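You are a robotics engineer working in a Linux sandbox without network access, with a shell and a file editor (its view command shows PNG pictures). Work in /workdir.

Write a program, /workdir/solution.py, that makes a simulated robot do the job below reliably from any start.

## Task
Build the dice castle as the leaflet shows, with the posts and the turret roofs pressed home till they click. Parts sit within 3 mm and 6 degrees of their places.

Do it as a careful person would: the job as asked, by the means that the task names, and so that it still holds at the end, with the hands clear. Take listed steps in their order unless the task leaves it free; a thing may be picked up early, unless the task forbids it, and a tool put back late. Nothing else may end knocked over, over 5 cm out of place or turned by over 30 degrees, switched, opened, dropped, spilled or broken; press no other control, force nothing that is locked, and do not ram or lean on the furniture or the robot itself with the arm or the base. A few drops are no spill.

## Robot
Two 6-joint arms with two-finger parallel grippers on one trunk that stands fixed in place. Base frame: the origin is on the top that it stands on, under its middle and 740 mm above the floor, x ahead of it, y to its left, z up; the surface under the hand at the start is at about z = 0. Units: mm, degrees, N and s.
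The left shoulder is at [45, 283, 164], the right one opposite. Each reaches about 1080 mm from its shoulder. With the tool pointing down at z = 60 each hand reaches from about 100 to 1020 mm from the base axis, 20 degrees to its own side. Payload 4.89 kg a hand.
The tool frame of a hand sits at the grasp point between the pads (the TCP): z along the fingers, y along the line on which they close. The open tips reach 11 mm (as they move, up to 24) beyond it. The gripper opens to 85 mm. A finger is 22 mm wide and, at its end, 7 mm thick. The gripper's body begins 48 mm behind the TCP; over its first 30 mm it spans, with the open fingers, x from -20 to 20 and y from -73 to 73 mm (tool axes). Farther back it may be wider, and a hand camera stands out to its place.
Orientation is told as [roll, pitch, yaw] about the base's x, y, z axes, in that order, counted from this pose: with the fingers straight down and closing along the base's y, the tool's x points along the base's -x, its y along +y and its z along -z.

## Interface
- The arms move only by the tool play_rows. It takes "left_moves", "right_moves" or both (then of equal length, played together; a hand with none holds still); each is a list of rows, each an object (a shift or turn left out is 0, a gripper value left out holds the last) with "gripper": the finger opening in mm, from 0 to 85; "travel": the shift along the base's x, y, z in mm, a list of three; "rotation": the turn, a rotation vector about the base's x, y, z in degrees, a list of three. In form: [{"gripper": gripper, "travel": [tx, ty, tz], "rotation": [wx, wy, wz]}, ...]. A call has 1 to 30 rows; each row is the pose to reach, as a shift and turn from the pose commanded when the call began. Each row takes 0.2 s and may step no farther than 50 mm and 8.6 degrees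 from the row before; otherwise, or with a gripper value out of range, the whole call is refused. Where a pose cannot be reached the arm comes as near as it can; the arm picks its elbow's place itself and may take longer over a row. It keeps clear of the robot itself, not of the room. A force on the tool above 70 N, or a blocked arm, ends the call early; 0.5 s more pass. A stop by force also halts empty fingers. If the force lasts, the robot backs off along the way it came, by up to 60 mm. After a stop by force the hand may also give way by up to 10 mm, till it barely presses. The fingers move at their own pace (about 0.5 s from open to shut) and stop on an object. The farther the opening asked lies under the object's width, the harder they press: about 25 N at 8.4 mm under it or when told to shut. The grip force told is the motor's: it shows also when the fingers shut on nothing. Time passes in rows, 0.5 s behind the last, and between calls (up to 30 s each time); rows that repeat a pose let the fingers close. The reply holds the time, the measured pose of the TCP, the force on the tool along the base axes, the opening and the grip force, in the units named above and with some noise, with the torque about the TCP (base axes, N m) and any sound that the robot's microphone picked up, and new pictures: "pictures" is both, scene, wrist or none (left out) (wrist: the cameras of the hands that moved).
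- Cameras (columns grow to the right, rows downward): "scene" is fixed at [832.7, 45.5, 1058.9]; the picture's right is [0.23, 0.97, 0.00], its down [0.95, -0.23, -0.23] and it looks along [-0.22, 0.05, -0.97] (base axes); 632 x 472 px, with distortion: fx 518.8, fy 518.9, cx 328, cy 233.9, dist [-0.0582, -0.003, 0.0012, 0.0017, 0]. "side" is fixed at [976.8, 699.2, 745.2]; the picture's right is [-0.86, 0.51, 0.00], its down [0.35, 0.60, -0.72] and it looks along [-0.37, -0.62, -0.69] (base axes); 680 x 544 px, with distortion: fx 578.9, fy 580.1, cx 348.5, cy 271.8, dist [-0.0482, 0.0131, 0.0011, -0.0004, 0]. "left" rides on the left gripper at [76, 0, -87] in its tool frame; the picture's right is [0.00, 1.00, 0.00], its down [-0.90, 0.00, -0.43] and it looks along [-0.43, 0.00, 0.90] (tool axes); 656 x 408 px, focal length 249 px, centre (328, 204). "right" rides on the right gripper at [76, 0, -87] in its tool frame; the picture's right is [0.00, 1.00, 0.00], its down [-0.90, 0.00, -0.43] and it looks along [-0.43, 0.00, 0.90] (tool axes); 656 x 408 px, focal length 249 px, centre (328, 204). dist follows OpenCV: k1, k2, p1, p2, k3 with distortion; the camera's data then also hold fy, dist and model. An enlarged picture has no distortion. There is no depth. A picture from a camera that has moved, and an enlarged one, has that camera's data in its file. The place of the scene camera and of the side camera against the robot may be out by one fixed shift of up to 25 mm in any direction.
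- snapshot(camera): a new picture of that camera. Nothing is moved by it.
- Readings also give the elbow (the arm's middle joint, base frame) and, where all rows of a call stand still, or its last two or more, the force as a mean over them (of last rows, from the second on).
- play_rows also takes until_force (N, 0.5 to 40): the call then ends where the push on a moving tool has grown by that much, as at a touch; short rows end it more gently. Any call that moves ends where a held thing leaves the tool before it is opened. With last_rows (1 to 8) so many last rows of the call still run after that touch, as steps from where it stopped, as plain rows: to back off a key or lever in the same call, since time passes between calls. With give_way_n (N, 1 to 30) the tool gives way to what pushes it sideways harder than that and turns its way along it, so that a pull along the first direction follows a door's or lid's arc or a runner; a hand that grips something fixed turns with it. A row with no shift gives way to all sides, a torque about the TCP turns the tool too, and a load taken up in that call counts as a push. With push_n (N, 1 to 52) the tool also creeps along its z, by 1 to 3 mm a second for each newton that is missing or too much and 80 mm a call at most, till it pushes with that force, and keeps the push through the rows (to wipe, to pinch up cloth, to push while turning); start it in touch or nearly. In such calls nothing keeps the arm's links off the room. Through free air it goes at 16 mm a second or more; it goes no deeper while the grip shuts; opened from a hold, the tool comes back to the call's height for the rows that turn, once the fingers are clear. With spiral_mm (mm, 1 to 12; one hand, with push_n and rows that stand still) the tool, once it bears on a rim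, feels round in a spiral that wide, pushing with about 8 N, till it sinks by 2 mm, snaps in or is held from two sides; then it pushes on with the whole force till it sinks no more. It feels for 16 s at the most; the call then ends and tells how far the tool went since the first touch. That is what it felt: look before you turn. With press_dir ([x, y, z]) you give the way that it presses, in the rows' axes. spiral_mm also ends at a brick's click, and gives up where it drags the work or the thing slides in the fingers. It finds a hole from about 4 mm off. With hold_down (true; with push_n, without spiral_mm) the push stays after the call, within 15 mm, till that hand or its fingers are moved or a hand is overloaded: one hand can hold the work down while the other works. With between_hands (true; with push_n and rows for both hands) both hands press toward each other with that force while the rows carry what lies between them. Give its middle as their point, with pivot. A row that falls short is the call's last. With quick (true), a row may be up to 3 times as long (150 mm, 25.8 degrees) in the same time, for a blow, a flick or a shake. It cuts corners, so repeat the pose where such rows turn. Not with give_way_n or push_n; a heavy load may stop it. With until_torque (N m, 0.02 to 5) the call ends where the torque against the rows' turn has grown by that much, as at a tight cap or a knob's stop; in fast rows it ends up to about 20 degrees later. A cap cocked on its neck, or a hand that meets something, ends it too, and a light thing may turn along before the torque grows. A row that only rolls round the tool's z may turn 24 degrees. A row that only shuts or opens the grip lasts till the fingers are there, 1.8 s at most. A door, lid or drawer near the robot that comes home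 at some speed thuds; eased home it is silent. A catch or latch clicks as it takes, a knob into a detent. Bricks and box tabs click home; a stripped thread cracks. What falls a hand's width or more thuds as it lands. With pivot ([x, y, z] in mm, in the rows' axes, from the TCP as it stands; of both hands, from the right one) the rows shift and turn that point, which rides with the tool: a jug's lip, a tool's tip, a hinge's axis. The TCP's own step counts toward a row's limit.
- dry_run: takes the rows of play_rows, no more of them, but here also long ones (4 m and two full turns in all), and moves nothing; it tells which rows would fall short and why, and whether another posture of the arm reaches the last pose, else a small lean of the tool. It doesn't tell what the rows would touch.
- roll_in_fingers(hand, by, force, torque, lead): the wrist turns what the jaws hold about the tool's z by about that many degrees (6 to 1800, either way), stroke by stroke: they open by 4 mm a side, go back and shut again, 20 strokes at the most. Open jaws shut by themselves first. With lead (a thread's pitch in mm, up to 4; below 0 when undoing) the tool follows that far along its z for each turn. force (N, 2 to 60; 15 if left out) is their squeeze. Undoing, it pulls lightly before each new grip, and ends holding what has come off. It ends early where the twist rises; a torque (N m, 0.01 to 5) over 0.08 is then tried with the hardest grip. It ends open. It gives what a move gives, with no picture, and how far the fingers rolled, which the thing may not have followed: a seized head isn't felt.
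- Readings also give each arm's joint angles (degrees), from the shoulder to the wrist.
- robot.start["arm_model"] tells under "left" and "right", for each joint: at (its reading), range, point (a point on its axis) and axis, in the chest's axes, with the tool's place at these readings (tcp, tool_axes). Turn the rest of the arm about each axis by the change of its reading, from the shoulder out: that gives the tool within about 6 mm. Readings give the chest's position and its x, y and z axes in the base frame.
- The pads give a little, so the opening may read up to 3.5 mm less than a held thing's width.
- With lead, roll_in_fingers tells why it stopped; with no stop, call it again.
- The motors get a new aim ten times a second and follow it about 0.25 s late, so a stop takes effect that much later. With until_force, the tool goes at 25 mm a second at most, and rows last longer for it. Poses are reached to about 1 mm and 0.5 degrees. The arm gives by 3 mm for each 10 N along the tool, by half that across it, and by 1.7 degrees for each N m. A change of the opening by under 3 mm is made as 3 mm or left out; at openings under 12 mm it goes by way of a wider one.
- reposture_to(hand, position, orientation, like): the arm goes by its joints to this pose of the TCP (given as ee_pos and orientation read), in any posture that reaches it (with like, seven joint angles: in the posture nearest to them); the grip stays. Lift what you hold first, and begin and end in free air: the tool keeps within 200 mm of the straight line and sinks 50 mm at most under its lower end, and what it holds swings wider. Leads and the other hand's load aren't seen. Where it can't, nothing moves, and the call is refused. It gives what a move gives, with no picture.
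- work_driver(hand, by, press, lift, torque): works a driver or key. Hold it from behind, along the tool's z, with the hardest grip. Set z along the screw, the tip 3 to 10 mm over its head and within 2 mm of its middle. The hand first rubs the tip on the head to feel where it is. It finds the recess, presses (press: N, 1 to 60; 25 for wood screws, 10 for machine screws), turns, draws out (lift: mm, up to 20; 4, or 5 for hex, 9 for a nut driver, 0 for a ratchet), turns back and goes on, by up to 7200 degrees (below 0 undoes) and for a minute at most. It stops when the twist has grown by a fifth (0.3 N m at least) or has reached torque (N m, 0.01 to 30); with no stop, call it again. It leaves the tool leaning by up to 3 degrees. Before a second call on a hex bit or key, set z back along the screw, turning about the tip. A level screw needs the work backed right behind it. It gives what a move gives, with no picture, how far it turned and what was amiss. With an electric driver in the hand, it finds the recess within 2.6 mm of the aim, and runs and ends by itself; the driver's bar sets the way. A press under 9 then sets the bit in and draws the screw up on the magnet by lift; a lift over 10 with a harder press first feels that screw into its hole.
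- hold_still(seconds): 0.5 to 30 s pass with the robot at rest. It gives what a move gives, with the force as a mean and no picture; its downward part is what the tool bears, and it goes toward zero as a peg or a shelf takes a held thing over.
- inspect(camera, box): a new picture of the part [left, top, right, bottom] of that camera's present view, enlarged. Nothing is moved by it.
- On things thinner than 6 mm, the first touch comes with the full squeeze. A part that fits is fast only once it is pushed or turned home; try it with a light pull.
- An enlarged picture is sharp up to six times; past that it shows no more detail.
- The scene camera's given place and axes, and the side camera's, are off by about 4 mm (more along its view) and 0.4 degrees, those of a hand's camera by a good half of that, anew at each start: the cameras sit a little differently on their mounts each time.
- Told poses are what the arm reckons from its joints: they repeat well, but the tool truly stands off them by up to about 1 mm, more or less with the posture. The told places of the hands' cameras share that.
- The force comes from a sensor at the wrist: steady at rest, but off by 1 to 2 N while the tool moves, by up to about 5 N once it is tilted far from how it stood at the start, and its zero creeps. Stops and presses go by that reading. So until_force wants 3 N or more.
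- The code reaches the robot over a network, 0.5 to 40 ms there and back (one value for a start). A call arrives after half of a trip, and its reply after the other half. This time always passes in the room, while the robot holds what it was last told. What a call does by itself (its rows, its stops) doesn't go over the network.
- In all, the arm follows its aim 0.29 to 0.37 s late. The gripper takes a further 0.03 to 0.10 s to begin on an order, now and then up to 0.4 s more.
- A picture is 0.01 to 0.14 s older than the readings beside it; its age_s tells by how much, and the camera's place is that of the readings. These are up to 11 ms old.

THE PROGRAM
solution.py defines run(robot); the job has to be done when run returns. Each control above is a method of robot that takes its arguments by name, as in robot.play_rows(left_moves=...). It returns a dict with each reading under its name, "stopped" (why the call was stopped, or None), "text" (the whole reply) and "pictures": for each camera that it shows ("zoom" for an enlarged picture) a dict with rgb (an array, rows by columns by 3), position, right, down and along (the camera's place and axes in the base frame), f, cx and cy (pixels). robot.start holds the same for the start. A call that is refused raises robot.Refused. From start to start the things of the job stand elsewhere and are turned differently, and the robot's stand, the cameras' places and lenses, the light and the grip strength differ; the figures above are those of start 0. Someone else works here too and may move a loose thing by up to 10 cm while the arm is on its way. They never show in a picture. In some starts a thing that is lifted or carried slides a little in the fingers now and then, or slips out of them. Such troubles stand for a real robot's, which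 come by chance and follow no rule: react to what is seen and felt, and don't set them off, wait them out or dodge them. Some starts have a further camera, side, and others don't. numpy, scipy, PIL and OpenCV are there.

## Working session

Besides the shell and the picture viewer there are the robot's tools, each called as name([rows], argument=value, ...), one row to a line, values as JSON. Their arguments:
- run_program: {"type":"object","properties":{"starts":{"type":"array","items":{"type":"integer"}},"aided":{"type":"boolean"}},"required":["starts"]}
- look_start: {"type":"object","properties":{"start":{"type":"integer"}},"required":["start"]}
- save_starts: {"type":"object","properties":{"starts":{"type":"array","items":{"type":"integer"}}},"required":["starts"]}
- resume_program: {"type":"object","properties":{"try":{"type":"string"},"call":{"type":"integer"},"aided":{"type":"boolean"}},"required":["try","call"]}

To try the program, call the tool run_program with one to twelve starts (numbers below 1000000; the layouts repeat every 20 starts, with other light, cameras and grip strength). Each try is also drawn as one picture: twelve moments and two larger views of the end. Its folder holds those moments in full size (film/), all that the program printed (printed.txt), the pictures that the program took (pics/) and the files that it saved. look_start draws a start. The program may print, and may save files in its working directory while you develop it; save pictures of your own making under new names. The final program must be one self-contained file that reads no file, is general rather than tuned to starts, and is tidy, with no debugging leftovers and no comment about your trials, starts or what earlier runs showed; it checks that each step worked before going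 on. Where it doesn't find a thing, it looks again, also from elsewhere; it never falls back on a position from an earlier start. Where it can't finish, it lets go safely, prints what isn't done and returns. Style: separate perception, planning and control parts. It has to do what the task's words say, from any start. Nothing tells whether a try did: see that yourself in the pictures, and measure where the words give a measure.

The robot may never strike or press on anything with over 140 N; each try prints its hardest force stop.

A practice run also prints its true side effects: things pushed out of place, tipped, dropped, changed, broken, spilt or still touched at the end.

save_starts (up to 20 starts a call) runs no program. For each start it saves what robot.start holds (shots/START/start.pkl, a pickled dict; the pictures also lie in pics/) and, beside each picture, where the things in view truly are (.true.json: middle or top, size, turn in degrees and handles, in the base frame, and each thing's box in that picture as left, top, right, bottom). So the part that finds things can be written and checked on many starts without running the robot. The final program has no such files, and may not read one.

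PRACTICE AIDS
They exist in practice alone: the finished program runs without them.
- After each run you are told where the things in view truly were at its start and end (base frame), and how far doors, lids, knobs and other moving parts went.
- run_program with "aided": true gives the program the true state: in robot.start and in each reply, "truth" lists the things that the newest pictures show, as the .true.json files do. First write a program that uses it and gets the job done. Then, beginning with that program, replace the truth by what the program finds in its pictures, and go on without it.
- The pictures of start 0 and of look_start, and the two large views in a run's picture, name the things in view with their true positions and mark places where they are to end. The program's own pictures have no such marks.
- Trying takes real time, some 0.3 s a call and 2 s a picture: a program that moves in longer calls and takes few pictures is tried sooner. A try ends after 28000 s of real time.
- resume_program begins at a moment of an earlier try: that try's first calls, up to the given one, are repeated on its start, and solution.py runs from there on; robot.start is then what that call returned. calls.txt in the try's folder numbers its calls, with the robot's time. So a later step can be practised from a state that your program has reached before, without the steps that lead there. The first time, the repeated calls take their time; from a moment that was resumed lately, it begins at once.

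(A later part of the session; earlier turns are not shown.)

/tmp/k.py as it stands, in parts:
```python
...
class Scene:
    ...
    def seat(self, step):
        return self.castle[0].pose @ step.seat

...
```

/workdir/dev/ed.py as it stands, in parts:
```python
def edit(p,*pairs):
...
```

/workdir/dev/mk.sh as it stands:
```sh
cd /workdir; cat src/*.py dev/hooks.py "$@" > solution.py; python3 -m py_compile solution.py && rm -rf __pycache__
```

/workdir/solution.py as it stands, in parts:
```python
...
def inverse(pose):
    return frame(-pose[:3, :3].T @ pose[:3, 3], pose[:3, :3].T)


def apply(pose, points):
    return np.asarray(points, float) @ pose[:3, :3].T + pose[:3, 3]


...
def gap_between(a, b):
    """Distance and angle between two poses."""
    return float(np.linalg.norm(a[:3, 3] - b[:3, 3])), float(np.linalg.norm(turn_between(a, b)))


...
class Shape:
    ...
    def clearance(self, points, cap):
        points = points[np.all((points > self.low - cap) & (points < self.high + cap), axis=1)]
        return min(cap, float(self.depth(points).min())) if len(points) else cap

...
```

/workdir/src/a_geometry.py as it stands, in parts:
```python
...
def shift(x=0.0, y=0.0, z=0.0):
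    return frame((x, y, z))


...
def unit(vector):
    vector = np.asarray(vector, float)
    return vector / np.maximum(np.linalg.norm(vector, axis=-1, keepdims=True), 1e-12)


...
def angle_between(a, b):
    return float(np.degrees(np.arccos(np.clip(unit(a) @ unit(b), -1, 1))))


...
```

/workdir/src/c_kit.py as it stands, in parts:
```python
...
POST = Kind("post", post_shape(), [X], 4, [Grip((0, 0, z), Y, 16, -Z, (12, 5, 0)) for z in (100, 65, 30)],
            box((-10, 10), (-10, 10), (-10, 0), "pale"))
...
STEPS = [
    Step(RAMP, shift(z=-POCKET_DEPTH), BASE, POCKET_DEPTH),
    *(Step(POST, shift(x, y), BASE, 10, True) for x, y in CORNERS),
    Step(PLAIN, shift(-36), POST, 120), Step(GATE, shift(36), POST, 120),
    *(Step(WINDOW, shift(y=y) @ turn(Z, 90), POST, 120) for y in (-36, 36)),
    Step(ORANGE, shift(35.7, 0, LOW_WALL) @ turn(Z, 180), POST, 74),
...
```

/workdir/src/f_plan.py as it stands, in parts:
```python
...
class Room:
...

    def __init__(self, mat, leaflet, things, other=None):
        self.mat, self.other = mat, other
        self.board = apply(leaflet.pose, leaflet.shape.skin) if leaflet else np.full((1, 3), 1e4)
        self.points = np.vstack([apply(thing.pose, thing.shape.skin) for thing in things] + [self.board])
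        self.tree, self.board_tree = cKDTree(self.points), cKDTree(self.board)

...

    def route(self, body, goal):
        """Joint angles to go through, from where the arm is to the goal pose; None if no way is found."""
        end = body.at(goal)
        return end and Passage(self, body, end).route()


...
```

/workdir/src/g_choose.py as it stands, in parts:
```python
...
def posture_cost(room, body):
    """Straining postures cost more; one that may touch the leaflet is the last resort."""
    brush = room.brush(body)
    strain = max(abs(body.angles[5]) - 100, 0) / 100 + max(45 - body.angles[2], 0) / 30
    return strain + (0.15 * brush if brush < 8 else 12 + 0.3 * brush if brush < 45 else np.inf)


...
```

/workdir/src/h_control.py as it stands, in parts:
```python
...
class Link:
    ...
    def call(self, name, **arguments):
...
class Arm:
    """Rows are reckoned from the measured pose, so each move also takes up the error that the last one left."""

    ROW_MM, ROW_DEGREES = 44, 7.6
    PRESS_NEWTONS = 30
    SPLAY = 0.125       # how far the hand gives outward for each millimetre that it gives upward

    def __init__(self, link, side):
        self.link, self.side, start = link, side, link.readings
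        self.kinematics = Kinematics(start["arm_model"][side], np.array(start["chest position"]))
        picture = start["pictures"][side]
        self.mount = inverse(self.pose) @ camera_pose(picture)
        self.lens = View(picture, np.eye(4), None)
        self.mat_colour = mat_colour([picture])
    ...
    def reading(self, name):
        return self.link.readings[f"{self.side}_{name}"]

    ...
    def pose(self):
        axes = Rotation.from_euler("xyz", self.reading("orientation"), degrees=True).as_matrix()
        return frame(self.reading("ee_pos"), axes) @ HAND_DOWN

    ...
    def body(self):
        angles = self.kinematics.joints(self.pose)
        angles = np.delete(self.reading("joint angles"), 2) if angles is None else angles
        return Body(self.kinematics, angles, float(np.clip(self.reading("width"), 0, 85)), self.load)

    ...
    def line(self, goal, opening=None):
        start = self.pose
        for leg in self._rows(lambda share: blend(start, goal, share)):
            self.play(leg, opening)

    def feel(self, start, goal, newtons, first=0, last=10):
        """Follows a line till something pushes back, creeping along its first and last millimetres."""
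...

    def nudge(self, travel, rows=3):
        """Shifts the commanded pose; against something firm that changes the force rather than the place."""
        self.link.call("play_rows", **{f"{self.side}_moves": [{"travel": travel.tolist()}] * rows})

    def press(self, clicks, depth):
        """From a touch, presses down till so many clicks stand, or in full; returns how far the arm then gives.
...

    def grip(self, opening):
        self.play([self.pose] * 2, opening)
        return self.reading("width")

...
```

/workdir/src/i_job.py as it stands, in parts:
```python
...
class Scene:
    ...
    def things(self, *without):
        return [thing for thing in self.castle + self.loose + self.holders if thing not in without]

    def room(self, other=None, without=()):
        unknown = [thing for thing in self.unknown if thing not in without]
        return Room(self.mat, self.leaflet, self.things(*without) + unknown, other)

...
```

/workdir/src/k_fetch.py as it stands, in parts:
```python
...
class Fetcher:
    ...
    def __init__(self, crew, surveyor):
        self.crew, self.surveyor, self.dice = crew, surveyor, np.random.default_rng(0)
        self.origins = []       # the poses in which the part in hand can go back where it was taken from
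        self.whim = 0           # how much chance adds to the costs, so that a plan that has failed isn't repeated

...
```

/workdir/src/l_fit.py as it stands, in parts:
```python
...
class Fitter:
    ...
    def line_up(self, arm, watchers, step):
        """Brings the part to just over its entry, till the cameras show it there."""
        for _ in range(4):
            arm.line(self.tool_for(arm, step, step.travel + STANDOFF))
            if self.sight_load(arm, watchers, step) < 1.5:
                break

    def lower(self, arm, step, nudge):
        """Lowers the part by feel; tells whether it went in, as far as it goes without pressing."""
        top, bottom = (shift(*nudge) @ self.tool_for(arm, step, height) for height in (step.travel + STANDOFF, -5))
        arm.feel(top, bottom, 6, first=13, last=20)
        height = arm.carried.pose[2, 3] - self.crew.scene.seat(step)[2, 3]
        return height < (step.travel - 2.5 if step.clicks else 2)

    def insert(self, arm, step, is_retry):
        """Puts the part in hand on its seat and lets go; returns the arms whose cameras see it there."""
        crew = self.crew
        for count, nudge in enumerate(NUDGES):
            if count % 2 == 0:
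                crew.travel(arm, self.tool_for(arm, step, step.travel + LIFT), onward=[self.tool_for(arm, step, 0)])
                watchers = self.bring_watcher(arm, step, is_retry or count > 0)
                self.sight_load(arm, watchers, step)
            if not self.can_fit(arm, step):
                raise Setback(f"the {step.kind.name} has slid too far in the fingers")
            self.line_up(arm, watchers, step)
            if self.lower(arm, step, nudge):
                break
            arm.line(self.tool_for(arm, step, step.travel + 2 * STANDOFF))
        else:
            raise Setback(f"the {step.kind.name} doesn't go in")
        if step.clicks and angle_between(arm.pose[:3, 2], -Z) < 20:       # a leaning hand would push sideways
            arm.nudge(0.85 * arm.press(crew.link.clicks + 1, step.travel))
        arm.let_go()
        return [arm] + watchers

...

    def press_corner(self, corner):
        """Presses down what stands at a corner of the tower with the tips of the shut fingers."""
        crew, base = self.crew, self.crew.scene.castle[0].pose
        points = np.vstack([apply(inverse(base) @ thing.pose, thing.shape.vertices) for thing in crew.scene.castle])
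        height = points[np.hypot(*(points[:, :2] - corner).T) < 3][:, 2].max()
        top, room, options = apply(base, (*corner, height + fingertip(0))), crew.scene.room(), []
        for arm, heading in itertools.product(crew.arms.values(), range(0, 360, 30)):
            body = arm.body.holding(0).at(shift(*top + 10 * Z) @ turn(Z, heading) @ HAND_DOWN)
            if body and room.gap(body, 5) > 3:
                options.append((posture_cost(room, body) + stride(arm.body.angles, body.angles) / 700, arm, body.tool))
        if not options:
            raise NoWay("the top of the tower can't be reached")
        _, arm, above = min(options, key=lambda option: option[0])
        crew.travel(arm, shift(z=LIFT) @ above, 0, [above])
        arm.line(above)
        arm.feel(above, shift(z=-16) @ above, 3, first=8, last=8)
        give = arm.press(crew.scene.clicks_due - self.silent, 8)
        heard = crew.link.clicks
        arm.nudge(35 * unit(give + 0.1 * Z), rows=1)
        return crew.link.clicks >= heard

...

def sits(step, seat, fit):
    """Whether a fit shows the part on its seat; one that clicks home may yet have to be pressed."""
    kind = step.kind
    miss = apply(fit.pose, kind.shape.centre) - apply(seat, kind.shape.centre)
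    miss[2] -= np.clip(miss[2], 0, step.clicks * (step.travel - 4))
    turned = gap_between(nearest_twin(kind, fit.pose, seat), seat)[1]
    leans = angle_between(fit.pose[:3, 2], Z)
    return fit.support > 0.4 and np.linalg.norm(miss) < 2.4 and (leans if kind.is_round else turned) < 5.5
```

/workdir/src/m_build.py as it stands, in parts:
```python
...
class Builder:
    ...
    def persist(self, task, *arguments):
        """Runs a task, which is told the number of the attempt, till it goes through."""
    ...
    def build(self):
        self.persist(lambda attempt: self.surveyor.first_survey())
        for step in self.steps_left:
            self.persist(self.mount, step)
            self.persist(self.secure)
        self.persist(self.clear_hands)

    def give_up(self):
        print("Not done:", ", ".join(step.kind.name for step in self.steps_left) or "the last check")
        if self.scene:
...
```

```bash
cd /workdir; cat src/g_choose.py
```

```text
# ======================================================================================
# Planning: how to hold a part, how to get it to its seat, and where to look from
# ======================================================================================

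Hold = collections.namedtuple("Hold", "width opening tool cost skims")  # tool: the tool's pose in the part's frame
Reach = collections.namedtuple("Reach", "side hold pose cost")          # pose: the part's, as the hand meets it
HOVER = 55      # how far from a grip the hand stops to look
LIFT = 25       # how far a part is drawn straight up when taken


@functools.lru_cache(maxsize=None)
def holds(kind):
    """Every way to hold a part: each grip at each lean and depth, with the camera on either side."""
    found = []
    for (rank, grip), lean, side in itertools.product(enumerate(kind.grips), range(-165, 181, 15), (1, -1)):
        opening = int(np.clip(grip.width + 14, 28, 85))
        pointing, closing = apply(turn(grip.closing, lean), grip.pointing), side * np.asarray(grip.closing)
        for shallow, depth in enumerate(grip.depths):
            tool = frame(grip.middle + (depth - fingertip(grip.width)) * pointing,
                         np.column_stack([np.cross(closing, pointing), closing, pointing]))
            if hand_shape(opening).clearance(apply(inverse(tool), kind.shape.skin), 5) > 4:
                found.append(Hold(grip.width, opening, tool, rank + 0.4 * shallow + abs(lean) / 900, depth < 0))
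    return found


def lean_cost(tool):
    return (np.degrees(np.arccos(np.clip(-tool[..., 2, 2], -1, 1))) / 55) ** 2


def posture_cost(room, body):
    """Straining postures cost more; one that may touch the leaflet is the last resort."""
    brush = room.brush(body)
    strain = max(abs(body.angles[5]) - 100, 0) / 100 + max(45 - body.angles[2], 0) / 30
    return strain + (0.15 * brush if brush < 8 else 12 + 0.3 * brush if brush < 45 else np.inf)


class Meetings:
    """The ways in which the hands can meet a part at a pose (or its twins), to take it or to leave it there.

    Swivels are the turns about the vertical that the closing fingers may give a part that is taken.
    """

    def __init__(self, room, bodies, kind, pose, rise, swivels=(0,), preferred=None):
        self.room, self.bodies, self.kind, self.pose, self.rise = room, bodies, kind, pose, rise
        twins = [pose @ symmetry for symmetry in kind.symmetries]
        if kind.is_round and abs(pose[2, 2]) < 0.9:         # a round thing on its side is held with y level
            twins = [pose @ turn(Z, np.degrees(np.arctan2(pose[2, 1], pose[2, 0])) + half) for half in (0, 180)]
        centre = apply(pose, kind.shape.centre)
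        self.poses = np.array([nudged(twin, np.array([0, 0, 0, 0, 0, angle]), centre)
                               for angle in swivels for twin in twins])
        self.swivels = np.repeat(swivels, len(twins))
        self.costs = np.array([lean_cost(self.poses @ hold.tool) for hold in holds(kind)])
        self.costs += (self.swivels != 0) * 1.5 + np.abs(self.swivels) / 30
        if preferred is not None:
            self.costs += [0.002 * gap_between(twin, preferred)[1] for twin in self.poses]
        self._best = {}

    def bound(self, index):
        return self.costs[index].min()

    def best(self, side, index):
        """The cheapest Reach for a hand with the hold of that number, or None."""
        if (side, index) not in self._best:
            best, hold = None, holds(self.kind)[index]
            for twin in np.argsort(self.costs[index]):
                if best and self.costs[index, twin] > best.cost - 0.2:
                    break
                tool = self.poses[twin] @ hold.tool
                if tool[2, 2] < 0.1 and not (self.swivels[twin] and self._fouls(hold, tool)):
                    cost = self.costs[index, twin] + self.effort(side, hold, tool)
                    best = Reach(side, hold, self.poses[twin], cost) if cost < (best.cost if best else np.inf) else best
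            self._best[side, index] = best
        return self._best[side, index]

    def _fouls(self, hold, tool):
        return hand_shape(hold.opening).clearance(apply(inverse(tool) @ self.pose, self.kind.shape.skin), 4) < 3

    def effort(self, side, hold, tool):
        """The cost of the posture; infinite unless the open hand can come and go and the part can rise freely."""
        if self.room.gap_of(hand_shape(hold.width), tool, 2) < 1.4:
            return np.inf
        costs = []
        for opening, stop in ((hold.opening, tool), (hold.opening, tool @ shift(z=-HOVER)),
                              (hold.width, shift(z=self.rise) @ tool), (hold.width, shift(z=self.rise / 2) @ tool),
                              (hold.opening, tool @ shift(z=-12)), (hold.opening, tool @ shift(z=-30))):
            body = self.bodies[side].holding(opening).at(stop)
            gap = self.room.gap(body, 6) if body else 0
            if gap < 1.4:
                return np.inf
            costs.append(posture_cost(self.room, body) + 0.08 * (6 - gap))
        return max(costs)


Plan = collections.namedtuple("Plan", "cost take give receive leave stopover", defaults=(None,) * 4)


def cost_of(plan):
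    return plan.cost if plan else np.inf


def plan_carry(source, target, limit=np.inf):
    """One hand takes the part and leaves it at the target."""
    best, options = None, holds(source.kind)
    bounds = [hold.cost + source.bound(index) + target.bound(index) for index, hold in enumerate(options)]
    for index, side in itertools.product(np.argsort(bounds), source.bodies):
        if bounds[index] >= (best.cost if best else limit):
            break
        take = source.best(side, index)
        leave = take and target.best(side, index)
        if leave and (cost := take.cost + leave.cost + take.hold.cost) < (best.cost if best else limit):
            best = Plan(cost, take, leave=leave)
    return best


def plan_regrip(source, target, limit):
    """One hand puts the part down on a free spot of the mat, at best such that it can be carried on to the target."""
    best, uncertain = None, 9       # the cost that is expected where the way on takes more than that
    meetings = lambda pose: Meetings(source.room, source.bodies, source.kind, pose, source.rise)
    for release, rest in itertools.islice(stopovers(source.kind, source.pose, source.room), 64):
        if first := plan_carry(source, meetings(release), limit - 2):
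            onward = min(cost_of(plan_carry(meetings(rest), target, min(limit - 2 - first.cost, uncertain))), uncertain)
            if first.cost + onward + 2 < limit:
                best = first._replace(cost=first.cost + onward + 2, stopover=rest)
                limit = best.cost - 1
                if best.cost < 5:
                    break
    return best


def free_spots(room, near, radius):
    """Spots of the mat with room for a thing, those that are freest and nearest first."""
    spots = np.array([room.mat.spot(x, y) for x in (-0.4, 0, 0.4) for y in np.linspace(-0.75, 0.75, 11)])
    freedom = np.minimum(room.tree.query(spots)[0] - radius, 70)
    merits = freedom - 0.1 * np.linalg.norm(spots - near, axis=1)
    return [spots[index] for index in np.argsort(-merits) if freedom[index] > 12]


def set_on(spot, shape, pose):
    """The pose with these axes in which a shape touches the spot's level, centred over it."""
    pose = frame(axes=pose[:3, :3])
    return shift(*spot - (*apply(pose, shape.centre)[:2], apply(pose, shape.vertices)[:, 2].min())) @ pose


def stopovers(kind, pose, room):
    """Where a part may be let go to rest upright, or as it does now: pairs of its poses before and after."""
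    rests = [rest for rest, shape in kind.rests if shape is kind.shape]
    likeness = lambda rest: max((pose @ symmetry)[2, :3] @ rest[2, :3] for symmetry in kind.symmetries)
    rests = [rest for rest in rests if rest[2, 2] > 0.99 > likeness(rest)] + [max(rests, key=likeness)]
    for spot, rest in itertools.product(free_spots(room, pose[:3, 3], kind.shape.radius), rests):
        lean = turn(Y, kind.rights if rest[2, 2] > 0.99 else 0)
        for heading in range(0, 360, 45):
            yield tuple(set_on(spot, kind.shape, turn(Z, heading) @ axes) for axes in (lean @ rest, rest))


Push = collections.namedtuple("Push", "cost side start slide")      # start: the tool's pose, RUN_UP short of the thing
RUN_UP = 7


def plan_push(room, bodies, thing):
    """How shut fingers can slide a hemmed-in thing to where it can be gripped, or at least lies freer; or None."""
    skin, options = apply(thing.pose, thing.shape.skin), []
    for azimuth, distance in itertools.product(range(0, 360, 15), (20, 35, 55)):
        slide = distance * bearing(azimuth, 0)
        gap = min(room.gap_of(thing.shape, shift(*share * slide + 3 * Z) @ thing.pose, 2) for share in (0.3, 0.6, 1))
        stays_on = room.mat.height(thing.centre + slide, -10) >= room.mat.height(thing.centre)
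        if gap > 0.5 and stays_on and (push := push_along(room, bodies, thing, slide)):
            there = Meetings(room, bodies, thing.kind, shift(*slide) @ thing.pose, LIFT)
            freedom = min(room.tree.query(skin + slide)[0].min(), 45)
            cost = push.cost + min(cost_of(plan_carry(there, there)), 60) + 0.02 * distance - 0.2 * freedom
            options.append(push._replace(cost=cost))
    return min(options, key=cost_of, default=None)


def push_along(room, bodies, thing, slide):
    """The easiest Push, aimed at a thing's middle, that slides it so far; or None."""
    skin, way, options = apply(thing.pose, thing.shape.skin), unit(slide), []
    height = max(skin[:, 2].min(), room.mat.height(skin, 25).max()) + 1.5 + fingertip(0)
    for roll in range(0, 360, 90):
        middle = shift(*thing.centre[:2], height) @ turn(Z, np.degrees(np.arctan2(way[1], way[0])) + roll) @ HAND_DOWN
        tools = (shift(*-back * way) @ middle for back in range(120, -1, -2))
        touch = next((tool for tool in tools if hand_shape(0).clearance(apply(inverse(tool), skin), 5) < 1), middle)
        tools = [shift(*offset) @ touch for offset in np.linspace(-RUN_UP * way, slide, 5)]
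        for side, body in bodies.items():
            path = [body.holding(0).at(tool) for tool in tools]
            if all(path) and min(room.gap(stop, 3) for stop in path) > 1.4:
                options.append(Push(max(posture_cost(room, stop) for stop in path), side, tools[0], slide))
    return min(options, key=cost_of, default=None)


def plan_handover(source, target):
    """One hand takes the part and hands it to the other in free air, which leaves it at the target."""
    kind, bodies = source.kind, source.bodies
    reaches = lambda meetings: sorted(filter(None, itertools.starmap(
        meetings.best, itertools.product(bodies, range(len(holds(kind)))))), key=lambda r: r.cost + r.hold.cost)
    pairs = [(take.cost + take.hold.cost + leave.cost + leave.hold.cost, take, leave)
             for take, leave in itertools.product(reaches(source)[:60], reaches(target)[:60]) if take.side != leave.side]
    for cost, take, leave in sorted(pairs, key=lambda pair: pair[0])[:400]:
        for symmetry in kind.symmetries:
            giving = take.hold._replace(tool=symmetry @ take.hold.tool)
            pose = hands_agree(giving, leave.hold) and meeting_pose(source.room, bodies, take.side, giving, leave)
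            if isinstance(pose, np.ndarray):
                return Plan(cost + 3, take, take._replace(pose=pose @ symmetry), leave._replace(pose=pose), leave)
    return None


def hands_agree(giving, taking):
    """Whether two hands can hold a part together, and come and go, without touching."""
    if angle_between(giving.tool[:3, 2], taking.tool[:3, 2]) < 70:
        return False
    stages = [(giving.width, 0, taking.opening, 20), (giving.width, 0, taking.opening, 0),
              (giving.width, 0, taking.width, 0), (giving.opening, 0, taking.width, 0),
              (giving.opening, 20, taking.width, 0)]
    return all(hand_shape(first).clearance(apply(shift(z=a) @ inverse(giving.tool) @ taking.tool @ shift(z=-b),
                                                 hand_shape(second).skin), 10) > 6.5 for first, a, second, b in stages)


def meeting_pose(room, bodies, side, giving, leave):
    """A part's pose in free air at which both hands can hold it, coming from above and from their own sides."""
    a, b = -giving.tool[:3, 2], -leave.hold.tool[:3, 2]
    across = unit(a - b)
    up = unit(a + b + 1e-3 * giving.tool[:3, 0])
    upright = frame(axes=np.array([np.cross(across, up), across, up]))
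    options, spots = [], [room.mat.spot(x, y, 270) for x in (0, 0.7) for y in (0, -0.25, 0.25)]
    for spot, heading, lean in itertools.product(spots, (0, 30, -30, 60, -60), (0, -30, 30, -60)):
        pose = shift(*spot) @ turn(Y, lean) @ turn(Z, heading + (0 if side == "left" else 180)) @ upright
        pair = [[bodies[hand].holding(hold.opening).at(pose @ hold.tool @ shift(z=-back)) for back in (0, HOVER)]
                for hand, hold in ((side, giving), (leave.side, leave.hold))]
        every = pair[0] + pair[1]
        if all(every) and all(room.gap(body, 25) > 24 for body in every) and pair[0][0].gap_to(pair[1][0], 5) > 2:
            options.append((sum(posture_cost(room, body) + lean_cost(body.tool) for body in every), len(options), pose))
    return min(options)[2] if options else None


def viewpoints(body, mount, target, directions, distances):
    """Postures (the easiest first) that put the camera at these directions and distances from a target.

    The target then shows in the part of the picture that the fingers leave free.
    """
    options = []
    for (rank, direction), (step, distance) in itertools.product(enumerate(directions), enumerate(distances)):
        for dip, roll in itertools.product((4, 15, 26), range(0, 360, 30)):
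            camera = shift(*(target + distance * direction)) @ align(Z, -direction) @ turn(Z, roll) @ turn(X, -dip)
            tool = camera @ inverse(mount)
            angles = body.kinematics.reach(tool) if tool[2, 2] < 0.1 else None
            if angles is not None:
                cost = lean_cost(tool) + stride(body.angles, angles) / 700 + 0.3 * (rank + step) + abs(dip - 15) / 40
                options.append((cost, len(options), angles))
    return (body.bent(angles) for _, _, angles in sorted(options))
```

```bash
cd /workdir; cat src/k_fetch.py src/i_job.py
```

```text
# ======================================================================================
# The job: fetching a part
# ======================================================================================

NUDGES = [(0, 0), (0, 0), (0.8, 0), (-0.8, 0), (0, 0.8), (0, -0.8)]     # of the aim, try by try


class Fetcher:
    """Gets a part into a hand that holds it as its seat requires."""

    def __init__(self, crew, surveyor):
        self.crew, self.surveyor, self.dice = crew, surveyor, np.random.default_rng(0)
        self.origins = []       # the poses in which the part in hand can go back where it was taken from
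        self.whim = 0           # how much chance adds to the costs, so that a plan that has failed isn't repeated

    def _meetings(self, thing, step):
        scene, kind = self.crew.scene, thing.kind
        room = scene.room(without=[thing])
        bodies = {side: arm.body.holding(85) for side, arm in self.crew.arms.items()}
        swivels = (0, 15, -15) if not thing.holder else (0, 25, -25, 45, -45) if kind is BANNER else (0,)
        source = Meetings(room, bodies, kind, thing.pose, LIFT, swivels)
        source.costs += self.whim * self.dice.random((len(source.costs), 1))
        return source, Meetings(room, bodies, kind, scene.seat(step), step.travel + LIFT, preferred=thing.pose)

    def plan(self, thing, step):
        """The best way to get a thing to a step's seat: in one hand, by a stopover, or from hand to hand."""
        source, target = self._meetings(thing, step)
        best = plan_carry(source, target)
        if cost_of(best) > 6:
            best = min(best, plan_handover(source, target), key=cost_of)
        if cost_of(best) > (3 if thing.kind.rights else 8) and not thing.holder:
            best = min(best, plan_regrip(source, target, cost_of(best)), key=cost_of)
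        return best

    def choose(self, step):
        """A loose part for a step, and the plan for it, if any. One that has dropped by the castle comes first."""
        scene = self.crew.scene
        parts = [thing for thing in scene.loose if thing.kind is step.kind]
        parts = parts or list(filter(None, [self.surveyor.search_everywhere(step.kind)]))
        if not parts:
            raise Setback(f"no {step.kind.name} is seen")
        if len(parts) > 1:
            parts.sort(key=lambda thing: (not scene.is_by_castle(thing),
                                          cost_of(plan_carry(*self._meetings(thing, step), limit=3))))
        options = []
        for thing in parts:
            thing = thing if thing.holder or thing.examined else self.surveyor.examine(thing)
            options.append((thing, self.plan(thing, step)))
            if cost_of(options[-1][1]) < 15:
                break
        return min(options, key=lambda option: cost_of(option[1]))

    def fetch(self, step, setbacks):
        """Returns the arm that holds the part."""
        for stopovers_made in range(5):
            self.whim = 0.6 * max(setbacks + stopovers_made - 1, 0)
            thing, plan = self.choose(step)
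            if plan is None:
                self.make_room(thing)
                continue
            arm = self.take(plan.take, thing)
            if plan.give:
                arm = self.hand_over(arm, plan)
            if plan.stopover is None:
                arm.load.pose = arm.load.pose @ inverse(plan.leave.pose) @ self.crew.scene.seat(step)
                return arm
            self.set_down(arm, plan.leave.pose, plan.stopover)
        raise Setback(f"the {step.kind.name} doesn't come to lie as wanted")

    def make_room(self, wanted):
        """Slides a part that can't be gripped into free room, or else a loose thing that lies next to it."""
        crew = self.crew
        distance = lambda thing: np.linalg.norm(thing.centre - wanted.centre)
        for thing in sorted((thing for thing in crew.scene.loose if not thing.holder and distance(thing) < 110),
                            key=distance):
            thing = thing if thing.examined else self.surveyor.examine(thing)
            bodies = {side: arm.body for side, arm in crew.arms.items()}
            if plan := plan_push(crew.scene.room(without=[thing]), bodies, thing):
                return self.push(thing, plan)
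        raise Lost(wanted)

    def push(self, thing, plan):
        arm, way = self.crew.arms[plan.side], unit(plan.slide)
        above, end = shift(z=HOVER) @ plan.start, shift(*plan.slide + RUN_UP * way) @ plan.start
        self.crew.travel(arm, above, 0, [plan.start, end])
        thing.examined = False
        if not arm.feel(above, plan.start, 4, last=8)["stopped"]:
            arm.feel(plan.start, end, 8, last=0)
            thing.pose = shift(*(arm.pose - plan.start)[:3, 3] - RUN_UP * way) @ thing.pose
            arm.line(shift(*-RUN_UP * way) @ arm.pose)
        arm.back_off()

    def grasp(self, arm, reach, thing, uncertainty):
        """Looks at a thing from just before it, then moves in and shuts the fingers on it.

        One that sways is gripped right over its holder, since it would else jam in there.
        """
        crew, hold = self.crew, reach.hold
        mark = thing.holder if thing.holder and thing.kind.sways else thing
        tool, pose = reach.pose @ hold.tool, mark.pose
        for _ in range(3):
            view = crew.look(arm, apply(pose, mark.shape.vertices * 1.15))
            fit = Fit([(mark.shape, pose)], uncertainty, [view], crew.scene.things(mark))
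            if fit.support < 0.4:
                raise Lost(thing)
            moved, pose, tool = gap_between(tool, fit.motion @ tool)[0], fit.pose, fit.motion @ tool
            if moved < 5:
                break
            arm.line(tool @ shift(z=-HOVER))
        arm.line(tool @ shift(z=12 - HOVER))
        arm.feel(tool @ shift(z=12 - HOVER), tool @ shift(z=10 * hold.skims), 5, last=6 + 10 * hold.skims)
        if hold.skims:      # the tips reach farther as they shut
            arm.line(arm.pose @ shift(z=fingertip(hold.opening) - fingertip(hold.width) + 0.4))
        sunk = (inverse(tool) @ arm.pose)[2, 3]
        if sunk < -3 or not -4 < arm.grip(0) - hold.width < 2.5:
            arm.grip(hold.opening)
            arm.line(tool @ shift(z=-HOVER))
            raise Lost(thing)
        arm.load = Thing(thing.kind, inverse(hold.tool @ shift(z=sunk)))

    def take(self, reach, thing):
        arm, tool = self.crew.arms[reach.side], reach.pose @ reach.hold.tool
        self.crew.travel(arm, tool @ shift(z=-HOVER), reach.hold.opening, [tool, shift(z=LIFT) @ tool])
        per_mm = np.degrees(1 / thing.shape.radius)
        upright = thing.holder and thing.kind.is_slender
        degrees = (0.2, 0.2, 1) if upright else np.array([0.7, 0.7, 1.5]) * per_mm
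        self.grasp(arm, reach, thing, spread((2, 2, 0.5) if upright else (2.5, 2.5, 0.8), degrees))
        self.crew.scene.loose.remove(thing)
        arm.load.stood = bool(thing.holder)
        twins = [] if self.crew.scene.is_by_castle(thing) else thing.kind.symmetries
        self.origins = [arm.carried.pose @ twin for twin in twins]
        arm.line(shift(z=LIFT) @ arm.pose)
        return arm

    def hand_over(self, giver, plan):
        taker, tool = self.crew.other(giver), plan.receive.pose @ plan.receive.hold.tool
        self.crew.travel(giver, plan.give.pose @ plan.give.hold.tool)
        self.crew.travel(taker, tool @ shift(z=-HOVER), plan.receive.hold.opening, alone=True)
        giver.check_load()
        try:
            self.grasp(taker, plan.receive, Thing(giver.load.kind, plan.receive.pose), spread(2, 3))
        except Lost as lost:
            giver.check_load()
            raise Setback(f"the {lost.thing.kind.name} can't be taken over") from lost
        giver.let_go()
        return taker

    def set_down(self, arm, release, rest, slack=np.inf):
        """Lowers the part in hand by feel to within slack of a pose, and lets it go; it should then come to rest."""
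        kind, tool = arm.load.kind, release @ inverse(arm.load.pose)
        self.crew.travel(arm, shift(z=LIFT) @ tool, onward=[tool])
        for nudge in NUDGES[1:]:
            arm.feel(shift(*nudge, LIFT) @ tool, shift(*nudge, -8) @ tool, 4, first=16, last=16)
            if arm.pose[2, 3] < tool[2, 3] + slack:
                self.crew.scene.loose.append(Thing(kind, rest))
                return arm.let_go()
            arm.line(shift(z=LIFT) @ tool)
        self.origins = []
        raise Setback(f"the {kind.name} doesn't go back to where it was")

    def put_aside(self, arm):
        """Frees a hand of its part: back where it came from, else resting on a free spot, else just set on one."""
        room, part = self.crew.scene.room(), arm.carried
        hold = Hold(round(arm.body.opening), min(round(arm.body.opening) + 14, 85), inverse(arm.load.pose), 0, False)
        meetings = Meetings(room, {arm.side: arm.body.holding(85)}, part.kind, part.pose, LIFT)
        spots = [set_on(spot, part.shape, part.pose) for spot in free_spots(room, part.centre, part.shape.radius)]
        places = [(origin, origin, 4) for origin in self.origins]
        places += [*itertools.islice(stopovers(part.kind, part.pose, room), 64), *zip(spots, spots)]
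        for (limit, height), place in itertools.product(((5, 0), (30, 0), (30, 15)), places):
            tool = shift(z=height) @ place[0] @ hold.tool
            if tool[2, 2] < 0.1 and meetings.effort(arm.side, hold, tool) < limit:
                return self.set_down(arm, *place)
        raise NoWay(f"there is no place to put the {part.kind.name} down")


# ======================================================================================
# The job: moving both arms about, and keeping track of the things
# ======================================================================================

class Scene:
    """What is known to be on the table."""

    def __init__(self, mat, leaflet):
        self.mat, self.leaflet = mat, leaflet
        self.castle, self.loose, self.holders = [], [], []      # the castle's first thing is its base
        self.lost = []                                          # things to look for, as they were last seen
        self.unknown = []                                       # space that may hold things not yet found
        self.is_leaflet_brushed = False                         # whether an arm may have pushed it since it was seen

    @property
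    def clicks_due(self):
        return sum(step.clicks for step in STEPS[:len(self.castle) - 1])

    @property
    def screens(self):
        return [(LEAFLET_WEDGE, self.leaflet.pose)] if self.leaflet else []

    def things(self, *without):
        return [thing for thing in self.castle + self.loose + self.holders if thing not in without]

    def room(self, other=None, without=()):
        unknown = [thing for thing in self.unknown if thing not in without]
        return Room(self.mat, self.leaflet, self.things(*without) + unknown, other)

    def seat(self, step):
        return self.castle[0].pose @ step.seat

    def is_by_castle(self, thing):
        base = self.castle[0]
        return base.shape.clearance(apply(inverse(base.pose) @ thing.pose, thing.shape.skin), 10) < 10

    def move_castle(self, pose):
        motion = levelled(pose, MAT_THICKNESS + BASE_HEIGHT) @ inverse(self.castle[0].pose)
        for thing in self.castle:
            thing.pose = motion @ thing.pose

    def add(self, sighting):
        thing = sighting.thing
        (self.holders if thing.kind is STAND else self.loose).append(thing)
        if sighting.stands:
            if thing.kind.is_slender:
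                thing.pose = levelled(thing.pose, MAT_THICKNESS - thing.kind.holder.low[2])
            thing.holder = Thing(STAND, thing.pose, thing.kind.holder)
            self.holders = [other for other in self.holders if not overlap(other, thing.holder)] + [thing.holder]

    def lose(self, thing):
        self.loose = [other for other in self.loose if other is not thing]
        self.lost.append(thing)

    def bounds(self):
        """The corners of the space in which the kit may lie."""
        corners = [self.mat.spot(x, y) for x in (-1, 1) for y in (-1, 1)]
        return np.min(corners, axis=0) - (140, 60, MAT_THICKNESS), np.max(corners, axis=0) + (50, 60, 135)

    def unknown_space(self, low, high):
        return Thing(STAND, np.eye(4), Shape([box(*zip(low, high))], skin_step=12))


class Crew:
    """Both arms; the one that is idle makes way for the one that works."""

    def __init__(self, link):
        self.link, self.scene = link, None
        self.arms = {side: Arm(link, side) for side in ("left", "right")}

    def other(self, arm):
        return self.arms["right" if arm.side == "left" else "left"]

    def carrier(self):
        """The arm that holds something, or None."""
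        for arm in self.arms.values():
            arm.check_load()
        return next((arm for arm in self.arms.values() if arm.load), None)

    def nearest_first(self, point):
        return sorted(self.arms.values(), key=lambda arm: np.linalg.norm(point - arm.body.centres[0]))

    def travel(self, arm, goal, opening=None, onward=(), alone=False):
        """Takes an arm to a pose; onward are the poses that it will go on to. Alone, the other arm stays put."""
        body = arm.body.holding(max(opening or 0, arm.body.opening), arm.load)
        room = self.scene.room(self.other(arm).body if alone else None)
        corners = room.route(body, goal)
        if corners is None:
            raise NoWay(f"no free way for the {arm.side} arm")
        swept = [body.bent(angles) for angles in arm.kinematics.between(corners, 50)]
        swept += filter(None, map(body.at, onward))
        if not alone and not keeps_off(self.other(arm).body, swept, 30) and not self.park(self.other(arm), swept):
            self.park_both()
            return self.travel(arm, goal, opening, alone=True)
        self.scene.is_leaflet_brushed |= max(map(room.brush, swept)) > 4
        return arm.follow(corners, opening)

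    def park(self, arm, swept=()):
        """Takes an arm up and to its own side, clear of the given postures of the other; tells if there was a way."""
        room = self.scene.room(self.other(arm).body)
        places = (body for body in parking_places(arm.body, room) if keeps_off(body, swept, 30))
        for body in itertools.islice(places, 4):
            if corners := room.route(arm.body, body.tool):
                arm.follow(corners)
                return True
        return False

    def park_both(self):
        """Parks the arms in whichever order they leave each other room."""
        waiting = [arm for arm in self.arms.values() if not self.park(arm)]
        if not all(map(self.park, waiting)):
            raise NoWay("the arms can't make way")

    def aim(self, arm, points, directions, distances, beside=(), without=(), hidden=0.4):
        """Brings an arm's camera to see the points, from the first direction that allows it; tells if one did.

        With beside (postures of the other arm), that arm stays where it is.
        """
        room, target = self.scene.room(), (points.min(axis=0) + points.max(axis=0)) / 2
        screens = self.scene.things(*without) + [screen for body in beside[:1] for screen in body.screens()]
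        screens += self.scene.screens
        ways_tried = 0
        for body in viewpoints(arm.body, arm.mount, target, directions, distances):
            if room.brush(body) > 0 or room.gap(body, 20) < 20 or not keeps_off(body, beside, 20):
                continue
            if np.mean(covered(points, (body.tool @ arm.mount)[:3, 3], screens)) > hidden:
                continue
            try:
                self.travel(arm, body.tool, alone=bool(beside))
                return True
            except NoWay:
                ways_tried += 1
                if ways_tried == 4:
                    break
        return False

    def look(self, arm, points):
        return arm.look(points, self.other(arm).body.screens() + self.scene.screens)

    def look_round(self, points, azimuths, distance, elevation=60, without=(), arms=None):
        """Views of some points from several sides."""
        views = []
        for azimuth in azimuths:
            directions = [bearing(azimuth + aside, elevation + up) for up in (0, 12) for aside in (0, 25, -25)]
            for arm in arms or self.nearest_first(points.mean(axis=0)):
                if self.aim(arm, points, directions, (distance, 1.2 * distance), without=without):
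                    views.append(self.look(arm, points))
                    break
        return views

    def fixed_view(self, picture):
        return fixed_view(picture, [screen for arm in self.arms.values() for screen in arm.body.screens()])
```

```bash
cd /workdir; cat dev/ed.py; cat > /tmp/e.py <<'EOF'
exec(open('/workdir/dev/ed.py').read())
edit('h_control.py',
(('    def nudge(self, travel, rows=3):','    def grip(self, opening):'),
'''    @property
    def force(self):
        return self.reading("wrist_force") - self.tare

    def giving(self, depth):
        """The order that loads the arm by so much of its give, downward, and leaves the tool where it is."""
        return -depth * (Z + self.SPLAY * unit((self.pose[:3, 3] - self.body.centres[0]) * (1, 1, 0)))

    def nudge(self, travel, shares=(1, 1, 1)):
        """Shifts the commanded pose; against something firm that changes the force rather than the place."""
        self.link.call("play_rows", **{f"{self.side}_moves": [{"travel": (share * travel).tolist()} for share in shares]})

    def press_load(self, depth):
        """From a touch, presses the part in hand down till it clicks, or in full, and eases off again.

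        A push from the side would lever it out of its catch, so each step also steers away from any.
        """
        start, ordered, clicks, calm = self.pose[:3, 3], np.zeros(3), self.link.clicks, 0
        for _ in range(14):
            sideways, missing = np.hypot(*self.force[:2]), self.PRESS_NEWTONS - self.force[2]
            is_home = self.link.clicks > clicks or start[2] - self.pose[2, 3] > depth
            calm += sideways < 0.8 and missing < 3
            if calm == 2 or (is_home and sideways < 1.2):
                break
            step = np.clip(0.2 * self.force, -0.6, 0.6) * (1, 1, 0)
            step += self.giving(np.clip(0.45 * missing, 0, 3.5 * (not is_home)))
            self.nudge(step)
            ordered += step
        self.nudge(0.85 * (self.pose[:3, 3] - start - ordered))

    def press_tips(self, newtons):
        """From a touch, presses down that hard and comes back the same way; tells whether no catch popped then."""
        top, ordered, depth, ramp = self.pose[2, 3], np.zeros(3), 0, (0.25, 0.5, 0.75, 1, 1)
        order = lambda depth: self.giving(depth) + (self.pose[2, 3] - top) * Z
        for _ in range(4):
            if self.force[2] < newtons - 2.5:
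                depth += min((newtons - self.force[2]) / self.STIFFNESS, 8)
                step = order(depth) - ordered
                self.nudge(step, ramp)
                ordered += step
        clicks = self.link.clicks
        self.nudge(order(-4) - ordered, ramp)
        return self.link.clicks >= clicks

'''),
('''    SPLAY = 0.125 ''','''    STIFFNESS = 2.0     # newtons for each millimetre that the hand gives upward
    SPLAY = 0.125 '''))
edit('l_fit.py',
('''        if step.clicks and angle_between(arm.pose[:3, 2], -Z) < 20:       # a leaning hand would push sideways
            arm.nudge(0.85 * arm.press(crew.link.clicks + 1, step.travel))
''','''        if step.kind is POST and angle_between(arm.pose[:3, 2], -Z) < 20:       # a leaning hand would push sideways
            arm.press_load(step.travel)
'''),
('def press_corner(self, corner):','def press_corner(self, corner, newtons):'),
(('        arm.line(above)\n        arm.feel(above, shift(z=-16)','def sits('),
'''        for _ in range(4):
            arm.line(above)
            arm.feel(above, shift(z=-16) @ above, 3, first=8, last=8)
            if arm.press_tips(newtons):
                break
        arm.line(above)

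    def secure(self):
        """Presses the tower's corners in turn, the latest first, till every post and roof has clicked and stayed so."""
        scene, link = self.crew.scene, self.crew.link
        seats = [tuple(step.seat[:2, 3]) for step in STEPS[:len(scene.castle) - 1] if step.clicks]
        for newtons, corner in itertools.product((24, 24, 33, 33), dict.fromkeys(reversed(seats))):
            if link.clicks < scene.clicks_due - self.silent:
                self.press_corner(corner, newtons)
        self.silent = max(scene.clicks_due - link.clicks, 0)


'''))
edit('m_build.py',
('''            self.persist(self.secure)
        self.persist(self.clear_hands)
''','''            self.persist(self.secure)
        self.fitter.silent = 0
        self.persist(self.secure)
        self.persist(self.clear_hands)
'''))
EOF
python3 /tmp/e.py; sed -n '/def press_corner/,/^def sits/p' src/l_fit.py; grep -n "def clearance" -A14 src/b_shapes.py; grep -n "Room(" src/*.py
```

```text
def edit(p,*pairs):
    p='/workdir/src/'+p if '/' not in p else p
    s=open(p).read()
    for a,b in pairs:
        if isinstance(a,tuple):
            i=s.index(a[0]); j=s.index(a[1],i+1) if a[1] else len(s); s=s[:i]+b+s[j:]
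        else:
            assert s.count(a)==1,(p,a,s.count(a))
            s=s.replace(a,b)
    open(p,'w').write(s)
    def press_corner(self, corner, newtons):
        """Presses down what stands at a corner of the tower with the tips of the shut fingers."""
        crew, base = self.crew, self.crew.scene.castle[0].pose
        points = np.vstack([apply(inverse(base) @ thing.pose, thing.shape.vertices) for thing in crew.scene.castle])
        height = points[np.hypot(*(points[:, :2] - corner).T) < 3][:, 2].max()
        top, room, options = apply(base, (*corner, height + fingertip(0))), crew.scene.room(), []
        for arm, heading in itertools.product(crew.arms.values(), range(0, 360, 30)):
            body = arm.body.holding(0).at(shift(*top + 10 * Z) @ turn(Z, heading) @ HAND_DOWN)
            if body and room.gap(body, 5) > 3:
                options.append((posture_cost(room, body) + stride(arm.body.angles, body.angles) / 700, arm, body.tool))
        if not options:
            raise NoWay("the top of the tower can't be reached")
        _, arm, above = min(options, key=lambda option: option[0])
        crew.travel(arm, shift(z=LIFT) @ above, 0, [above])
        for _ in range(4):
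            arm.line(above)
            arm.feel(above, shift(z=-16) @ above, 3, first=8, last=8)
            if arm.press_tips(newtons):
                break
        arm.line(above)

    def secure(self):
        """Presses the tower's corners in turn, the latest first, till every post and roof has clicked and stayed so."""
        scene, link = self.crew.scene, self.crew.link
        seats = [tuple(step.seat[:2, 3]) for step in STEPS[:len(scene.castle) - 1] if step.clicks]
        for newtons, corner in itertools.product((24, 24, 33, 33), dict.fromkeys(reversed(seats))):
            if link.clicks < scene.clicks_due - self.silent:
                self.press_corner(corner, newtons)
        self.silent = max(scene.clicks_due - link.clicks, 0)


def sits(step, seat, fit):
70:    def clearance(self, points, cap):
71-        points = points[np.all((points > self.low - cap) & (points < self.high + cap), axis=1)]
72-        return min(cap, float(self.depth(points).min())) if len(points) else cap
73-
74-    @functools.cached_property
75-    def edges(self):
76-        lines = [(*edge, -unit(edge[2] + edge[3]), solid.paint) for solid in self.solids for edge in solid.edges]
77-        for loop in self.holes:
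78-            lines += [(a, b, Z, -Z, unit((a + b) / 2 - loop.mean(axis=0)), self.solids[0].paint)
79-                      for a, b in zip(loop, np.roll(loop, 1, axis=0))]
80-        rows, paints, carried = [], [], 0.0
81-        for a, b, left, right, inward, paint in lines:
82-            carried += np.linalg.norm(b - a) / self.EDGE_STEP
83-            count, carried = int(carried), carried % 1
84-            for share in (np.arange(count) + 0.5) / max(count, 1):
src/i_job.py:30:        return Room(self.mat, self.leaflet, self.things(*without) + unknown, other)
```

```bash
cd /workdir; cat > /tmp/e.py <<'EOF'
exec(open('/workdir/dev/ed.py').read())
edit('h_control.py',
('''            if self.force[2] < newtons - 2.5:
''','''            if self.force[2] < newtons - 2.5 and self.pose[2, 3] > top - 6:
'''))
edit('l_fit.py',
('''            arm.feel(above, shift(z=-16) @ above, 3, first=8, last=8)
            if arm.press_tips(newtons):
''','''            if not arm.feel(above, shift(z=-16) @ above, 3, first=8, last=8)["stopped"] or arm.press_tips(newtons):
'''))
edit('f_plan.py',
('''    def __init__(self, mat, leaflet, things, other=None):
        self.mat, self.other = mat, other
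''','''    def __init__(self, mat, leaflet, things, tower, other=None):
        self.mat, self.other = mat, other
        self.tower = np.vstack([apply(thing.pose, thing.shape.skin) for thing in tower] + [np.empty((0, 3))])
'''),
('''    def route(self, body, goal):''','''    def crowding(self, body):
        """How far the hand comes into the room that it should leave to the tower, whose catches pop at a touch."""
        shape, pose = body.solids[0]
        return 8 - shape.clearance(apply(inverse(pose), self.tower), 8)

    def route(self, body, goal):'''))
edit('i_job.py',
('self.things(*without) + unknown, other)','self.things(*without) + unknown, self.castle[2:], other)'))
edit('g_choose.py',
('''    Swivels are the turns about the vertical that the closing fingers may give a part that is taken.
''','''    Swivels are the turns about the vertical that the closing fingers may give a part that is taken.
    Where the pose is the part's seat, comes_from is the pose that it has now.
'''),
('swivels=(0,), preferred=None):','swivels=(0,), comes_from=None):'),
('''        if preferred is not None:
            self.costs += [0.002 * gap_between(twin, preferred)[1] for twin in self.poses]
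''','''        self.is_seat = comes_from is not None
        if self.is_seat:
            self.costs += [0.002 * gap_between(twin, comes_from)[1] for twin in self.poses]
'''),
('''            costs.append(posture_cost(self.room, body) + 0.08 * (6 - gap))
''','''            crowding = 0 if self.is_seat else self.room.crowding(body)
            costs.append(posture_cost(self.room, body) + 0.08 * (6 - gap) + 0.15 * crowding ** 2)
'''))
edit('k_fetch.py',('preferred=thing.pose','comes_from=thing.pose'))
EOF
python3 /tmp/e.py; grep -n "preferred\|Room(\|\.press(\|\.nudge(" src/*.py dev/trace.py dev/r2.py dev/drop.py /tmp/p1.py | cut -c1-140; cat dev/r2.py; cat dev/upto.txt; sh dev/mk.sh dev/trace.py dev/r2.py; python3 -c "import ast;ast.parse(open('solution.py').read())"; grep STATE runs/031_start54/log.txt | tail -7 | tr '\n' ';'
```

```text
src/h_control.py:182:            self.nudge(step)
src/h_control.py:184:        self.nudge(0.85 * (self.pose[:3, 3] - start - ordered))
src/h_control.py:194:                self.nudge(step, ramp)
src/h_control.py:197:        self.nudge(order(-4) - ordered, ramp)
src/i_job.py:30:        return Room(self.mat, self.leaflet, self.things(*without) + unknown, self.castle[2:], other)

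_print=print
_SET=[]
_B=[None]
def print(*a,**k):
    if 'file' in k: return _print(*a,**k)
    log('PRINT',*a)
    if str(a[0]).startswith('Setback'):
        _SET.append(f'{len(_B[0].scene.castle)-1 if _B[0].scene else "S"}:'+a[0][9:].replace('the ','').replace(" isn't where it was",' lost')[:50])
        log('   at',' < '.join(f.name for f in traceback.extract_tb(sys.exc_info()[2])[::-1]))
_omount=Builder.mount
def _mount(self,attempt,step):
    if attempt: save_state(self,f'{len(self.scene.castle)-1}a{attempt}')
    _omount(self,attempt,step)
Builder.mount=_mount
_oplan=Fetcher.plan
def _plan(self,thing,step):
    p=_oplan(self,thing,step)
    lean=lambda r: f"{r.side[0]}{angle_between((r.pose@r.hold.tool)[:3,2],-Z):.0f}"
    log('  plan',thing.kind.name,describe(thing.pose),truth_near(thing),f"{p.cost:.1f} {lean(p.take)}w{p.take.hold.width}{'>>' if p.give else '_' if p.stopover is not None else '>'}{lean(p.leave)}" if p else 'NONE')
    return p
Fetcher.plan=_plan
_ofo=Search.find_one
def _find_one(self,kind):
    t=time.time(); s=_ofo(self,kind)
    log('  search',kind.name,len(self.views),'views ->',s and f"{describe(s.thing.pose)} tilt {angle_between(s.thing.pose[:3,2],Z):.0f} s{s.support:.2f} {truth_near(s.thing)}",f'({time.time()-t:.0f}s)')
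    if _SET:
        _PIC[0]+=1; dump((self.views,self.corner,self.far_corner,self.cell,self.known,self.mat,{kind:1},_TRUTH[0]),f'search{_PIC[0]:03d}.pkl'); log('   saved search',_PIC[0])
    return s
Search.find_one=_find_one
def run(robot):
    B,resumed=builder_for(robot); _B[0]=B
    try:
        if not resumed:
            B.persist(lambda attempt: B.surveyor.first_survey()); save_state(B,0)
        for step in B.steps_left:
            n=len(B.scene.castle)-1
            if n>=int(open('/workdir/dev/upto.txt').read()): return _print('stopped at',n,_SET)
            log('STEP',n,step.kind.name)
            B.persist(B.mount,step); B.persist(B.secure)
            log('  ',truth_near(B.scene.castle[-1]),'clicks',B.crew.link.clicks)
            save_state(B,n+1)
        B.persist(B.clear_hands)
        _print('BUILT clicks',B.crew.link.clicks,_SET)
    except Setback:
        B.give_up(); _print('GAVE UP',_SET)
    except Exception:
        log(traceback.format_exc()); _print('CRASH',traceback.format_exc()[-300:],_SET)
18
[  709] STATE 12 call 381 t 822.4;[  765] STATE 13 call 418 t 900.0;[  923] STATE 14 call 514 t 1063.3;[ 1189] STATE 15 call 650 t 1339.5;[ 1652] STATE 16 call 969 t 1858.8;[ 1677] STATE 17 call 987 t 1893.0;[ 1703] STATE 18 call 1006 t 1927.8;
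```

```bash
cd /workdir; python3 - <<'EOF'
exec(open('/workdir/dev/ed.py').read())
edit('/workdir/dev/r2.py',("        B.persist(B.clear_hands)\n","        B.fitter.silent=0; B.persist(B.secure); B.persist(B.clear_hands)\n"))
EOF
sh dev/mk.sh dev/trace.py dev/r2.py; echo /workdir/runs/031_start54/state_12.pkl > dev/resume.txt; grep -n "def builder_for" -A22 dev/trace.py
```

```text
42:def builder_for(robot):
43-    if robot.start['t']>0:
44-        B,n,*more=load(open('/workdir/dev/resume.txt').read().strip(),Link(robot)); _N[0]=n
45-        B.crew.link.clicks=more[1] if more else B.scene.clicks_due
46-        B.fitter.__dict__.setdefault('silent',0)
47-        return B,True
48-    return Builder(robot),False
49-def truth_near(thing):
50-    c=[t for t in _TRUTH[0] or [] if NAMES.get(t['name'],t['name'])==thing.kind.name]
51-    if not c: return None
52-    t=min(c,key=lambda t:np.linalg.norm(t['centre']-thing.centre))
53-    return f"truth-model {np.round(t['centre']-thing.centre,1)} tilt {t.get('tilt')} turn {t.get('turn')}"
54-np.set_printoptions(suppress=True,linewidth=200)
```

resume_program(try="031_start54", call=381, aided=true)

```text
start 54: the program ran to its end; ended at 1401 s after 247 calls; force stops 0; side effects: none; picture: runs/034_start54/film.png
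truly, at the start (base frame, mm): dice ramp middle [716.0, -195.0, 26.0], turned -92.0 degrees; battlement ring middle [403.0, -199.0, 16.0], turned -72.0 degrees; gate wall middle [501.0, 175.0, 56.0], turned 90.0 degrees; plain wall middle [501.0, 275.0, 56.0], turned 90.0 degrees; window wall middle [530.0, 359.0, 62.0], turned -180.0 degrees; window wall middle [530.0, 419.0, 62.0], turned -180.0 degrees; orange baffle middle [612.0, 354.0, 27.0], turned 6.0 degrees; yellow baffle middle [631.0, 285.0, 58.0], turned 90.0 degrees; banner middle [730.0, 185.0, 44.0], turned 90.0 degrees; banner middle [730.0, 285.0, 44.0], turned 90.0 degrees; corner post middle [500.0, -95.0, 71.0], turned 90.0 degrees; corner post middle [500.0, -160.0, 71.0], turned 90.0 degrees; corner post middle [500.0, -225.0, 71.0], turned 90.0 degrees; corner post middle [500.0, -290.0, 71.0], turned 90.0 degrees; turret roof middle [498.0, 16.0, 14.0], turned 177.0 degrees; turret roof middle [535.0, -244.0, 14.0], turned -74.0 degrees
truly, at the end (base frame, mm): dice ramp middle [584.0, 35.0, 29.0], turned 90.0 degrees; battlement ring middle [584.0, 35.0, 145.0], turned 0.0 degrees; gate wall middle [619.0, 35.0, 70.0], turned 90.0 degrees; plain wall middle [547.0, 35.0, 70.0], turned 90.0 degrees; window wall middle [583.0, 0.0, 76.0], turned -180.0 degrees; window wall middle [583.0, 71.0, 76.0], turned -179.0 degrees; orange baffle middle [603.0, 35.0, 98.0], turned 90.0 degrees; yellow baffle middle [564.0, 35.0, 109.0], turned 90.0 degrees; banner middle [716.0, 82.0, 58.0], turned 90.0 degrees; banner middle [715.0, -12.0, 58.0], turned 90.0 degrees; corner post middle [619.0, -1.0, 75.0], turned 90.0 degrees; corner post middle [619.0, 71.0, 75.0], turned 90.0 degrees; corner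 post middle [547.0, -1.0, 75.0], turned 90.0 degrees; corner post middle [547.0, 71.0, 75.0], turned 89.0 degrees; turret roof middle [620.0, 71.0, 167.0], turned -167.0 degrees; turret roof middle [620.0, -1.0, 167.0], turned -62.0 degrees
BUILT clicks 8 []
```

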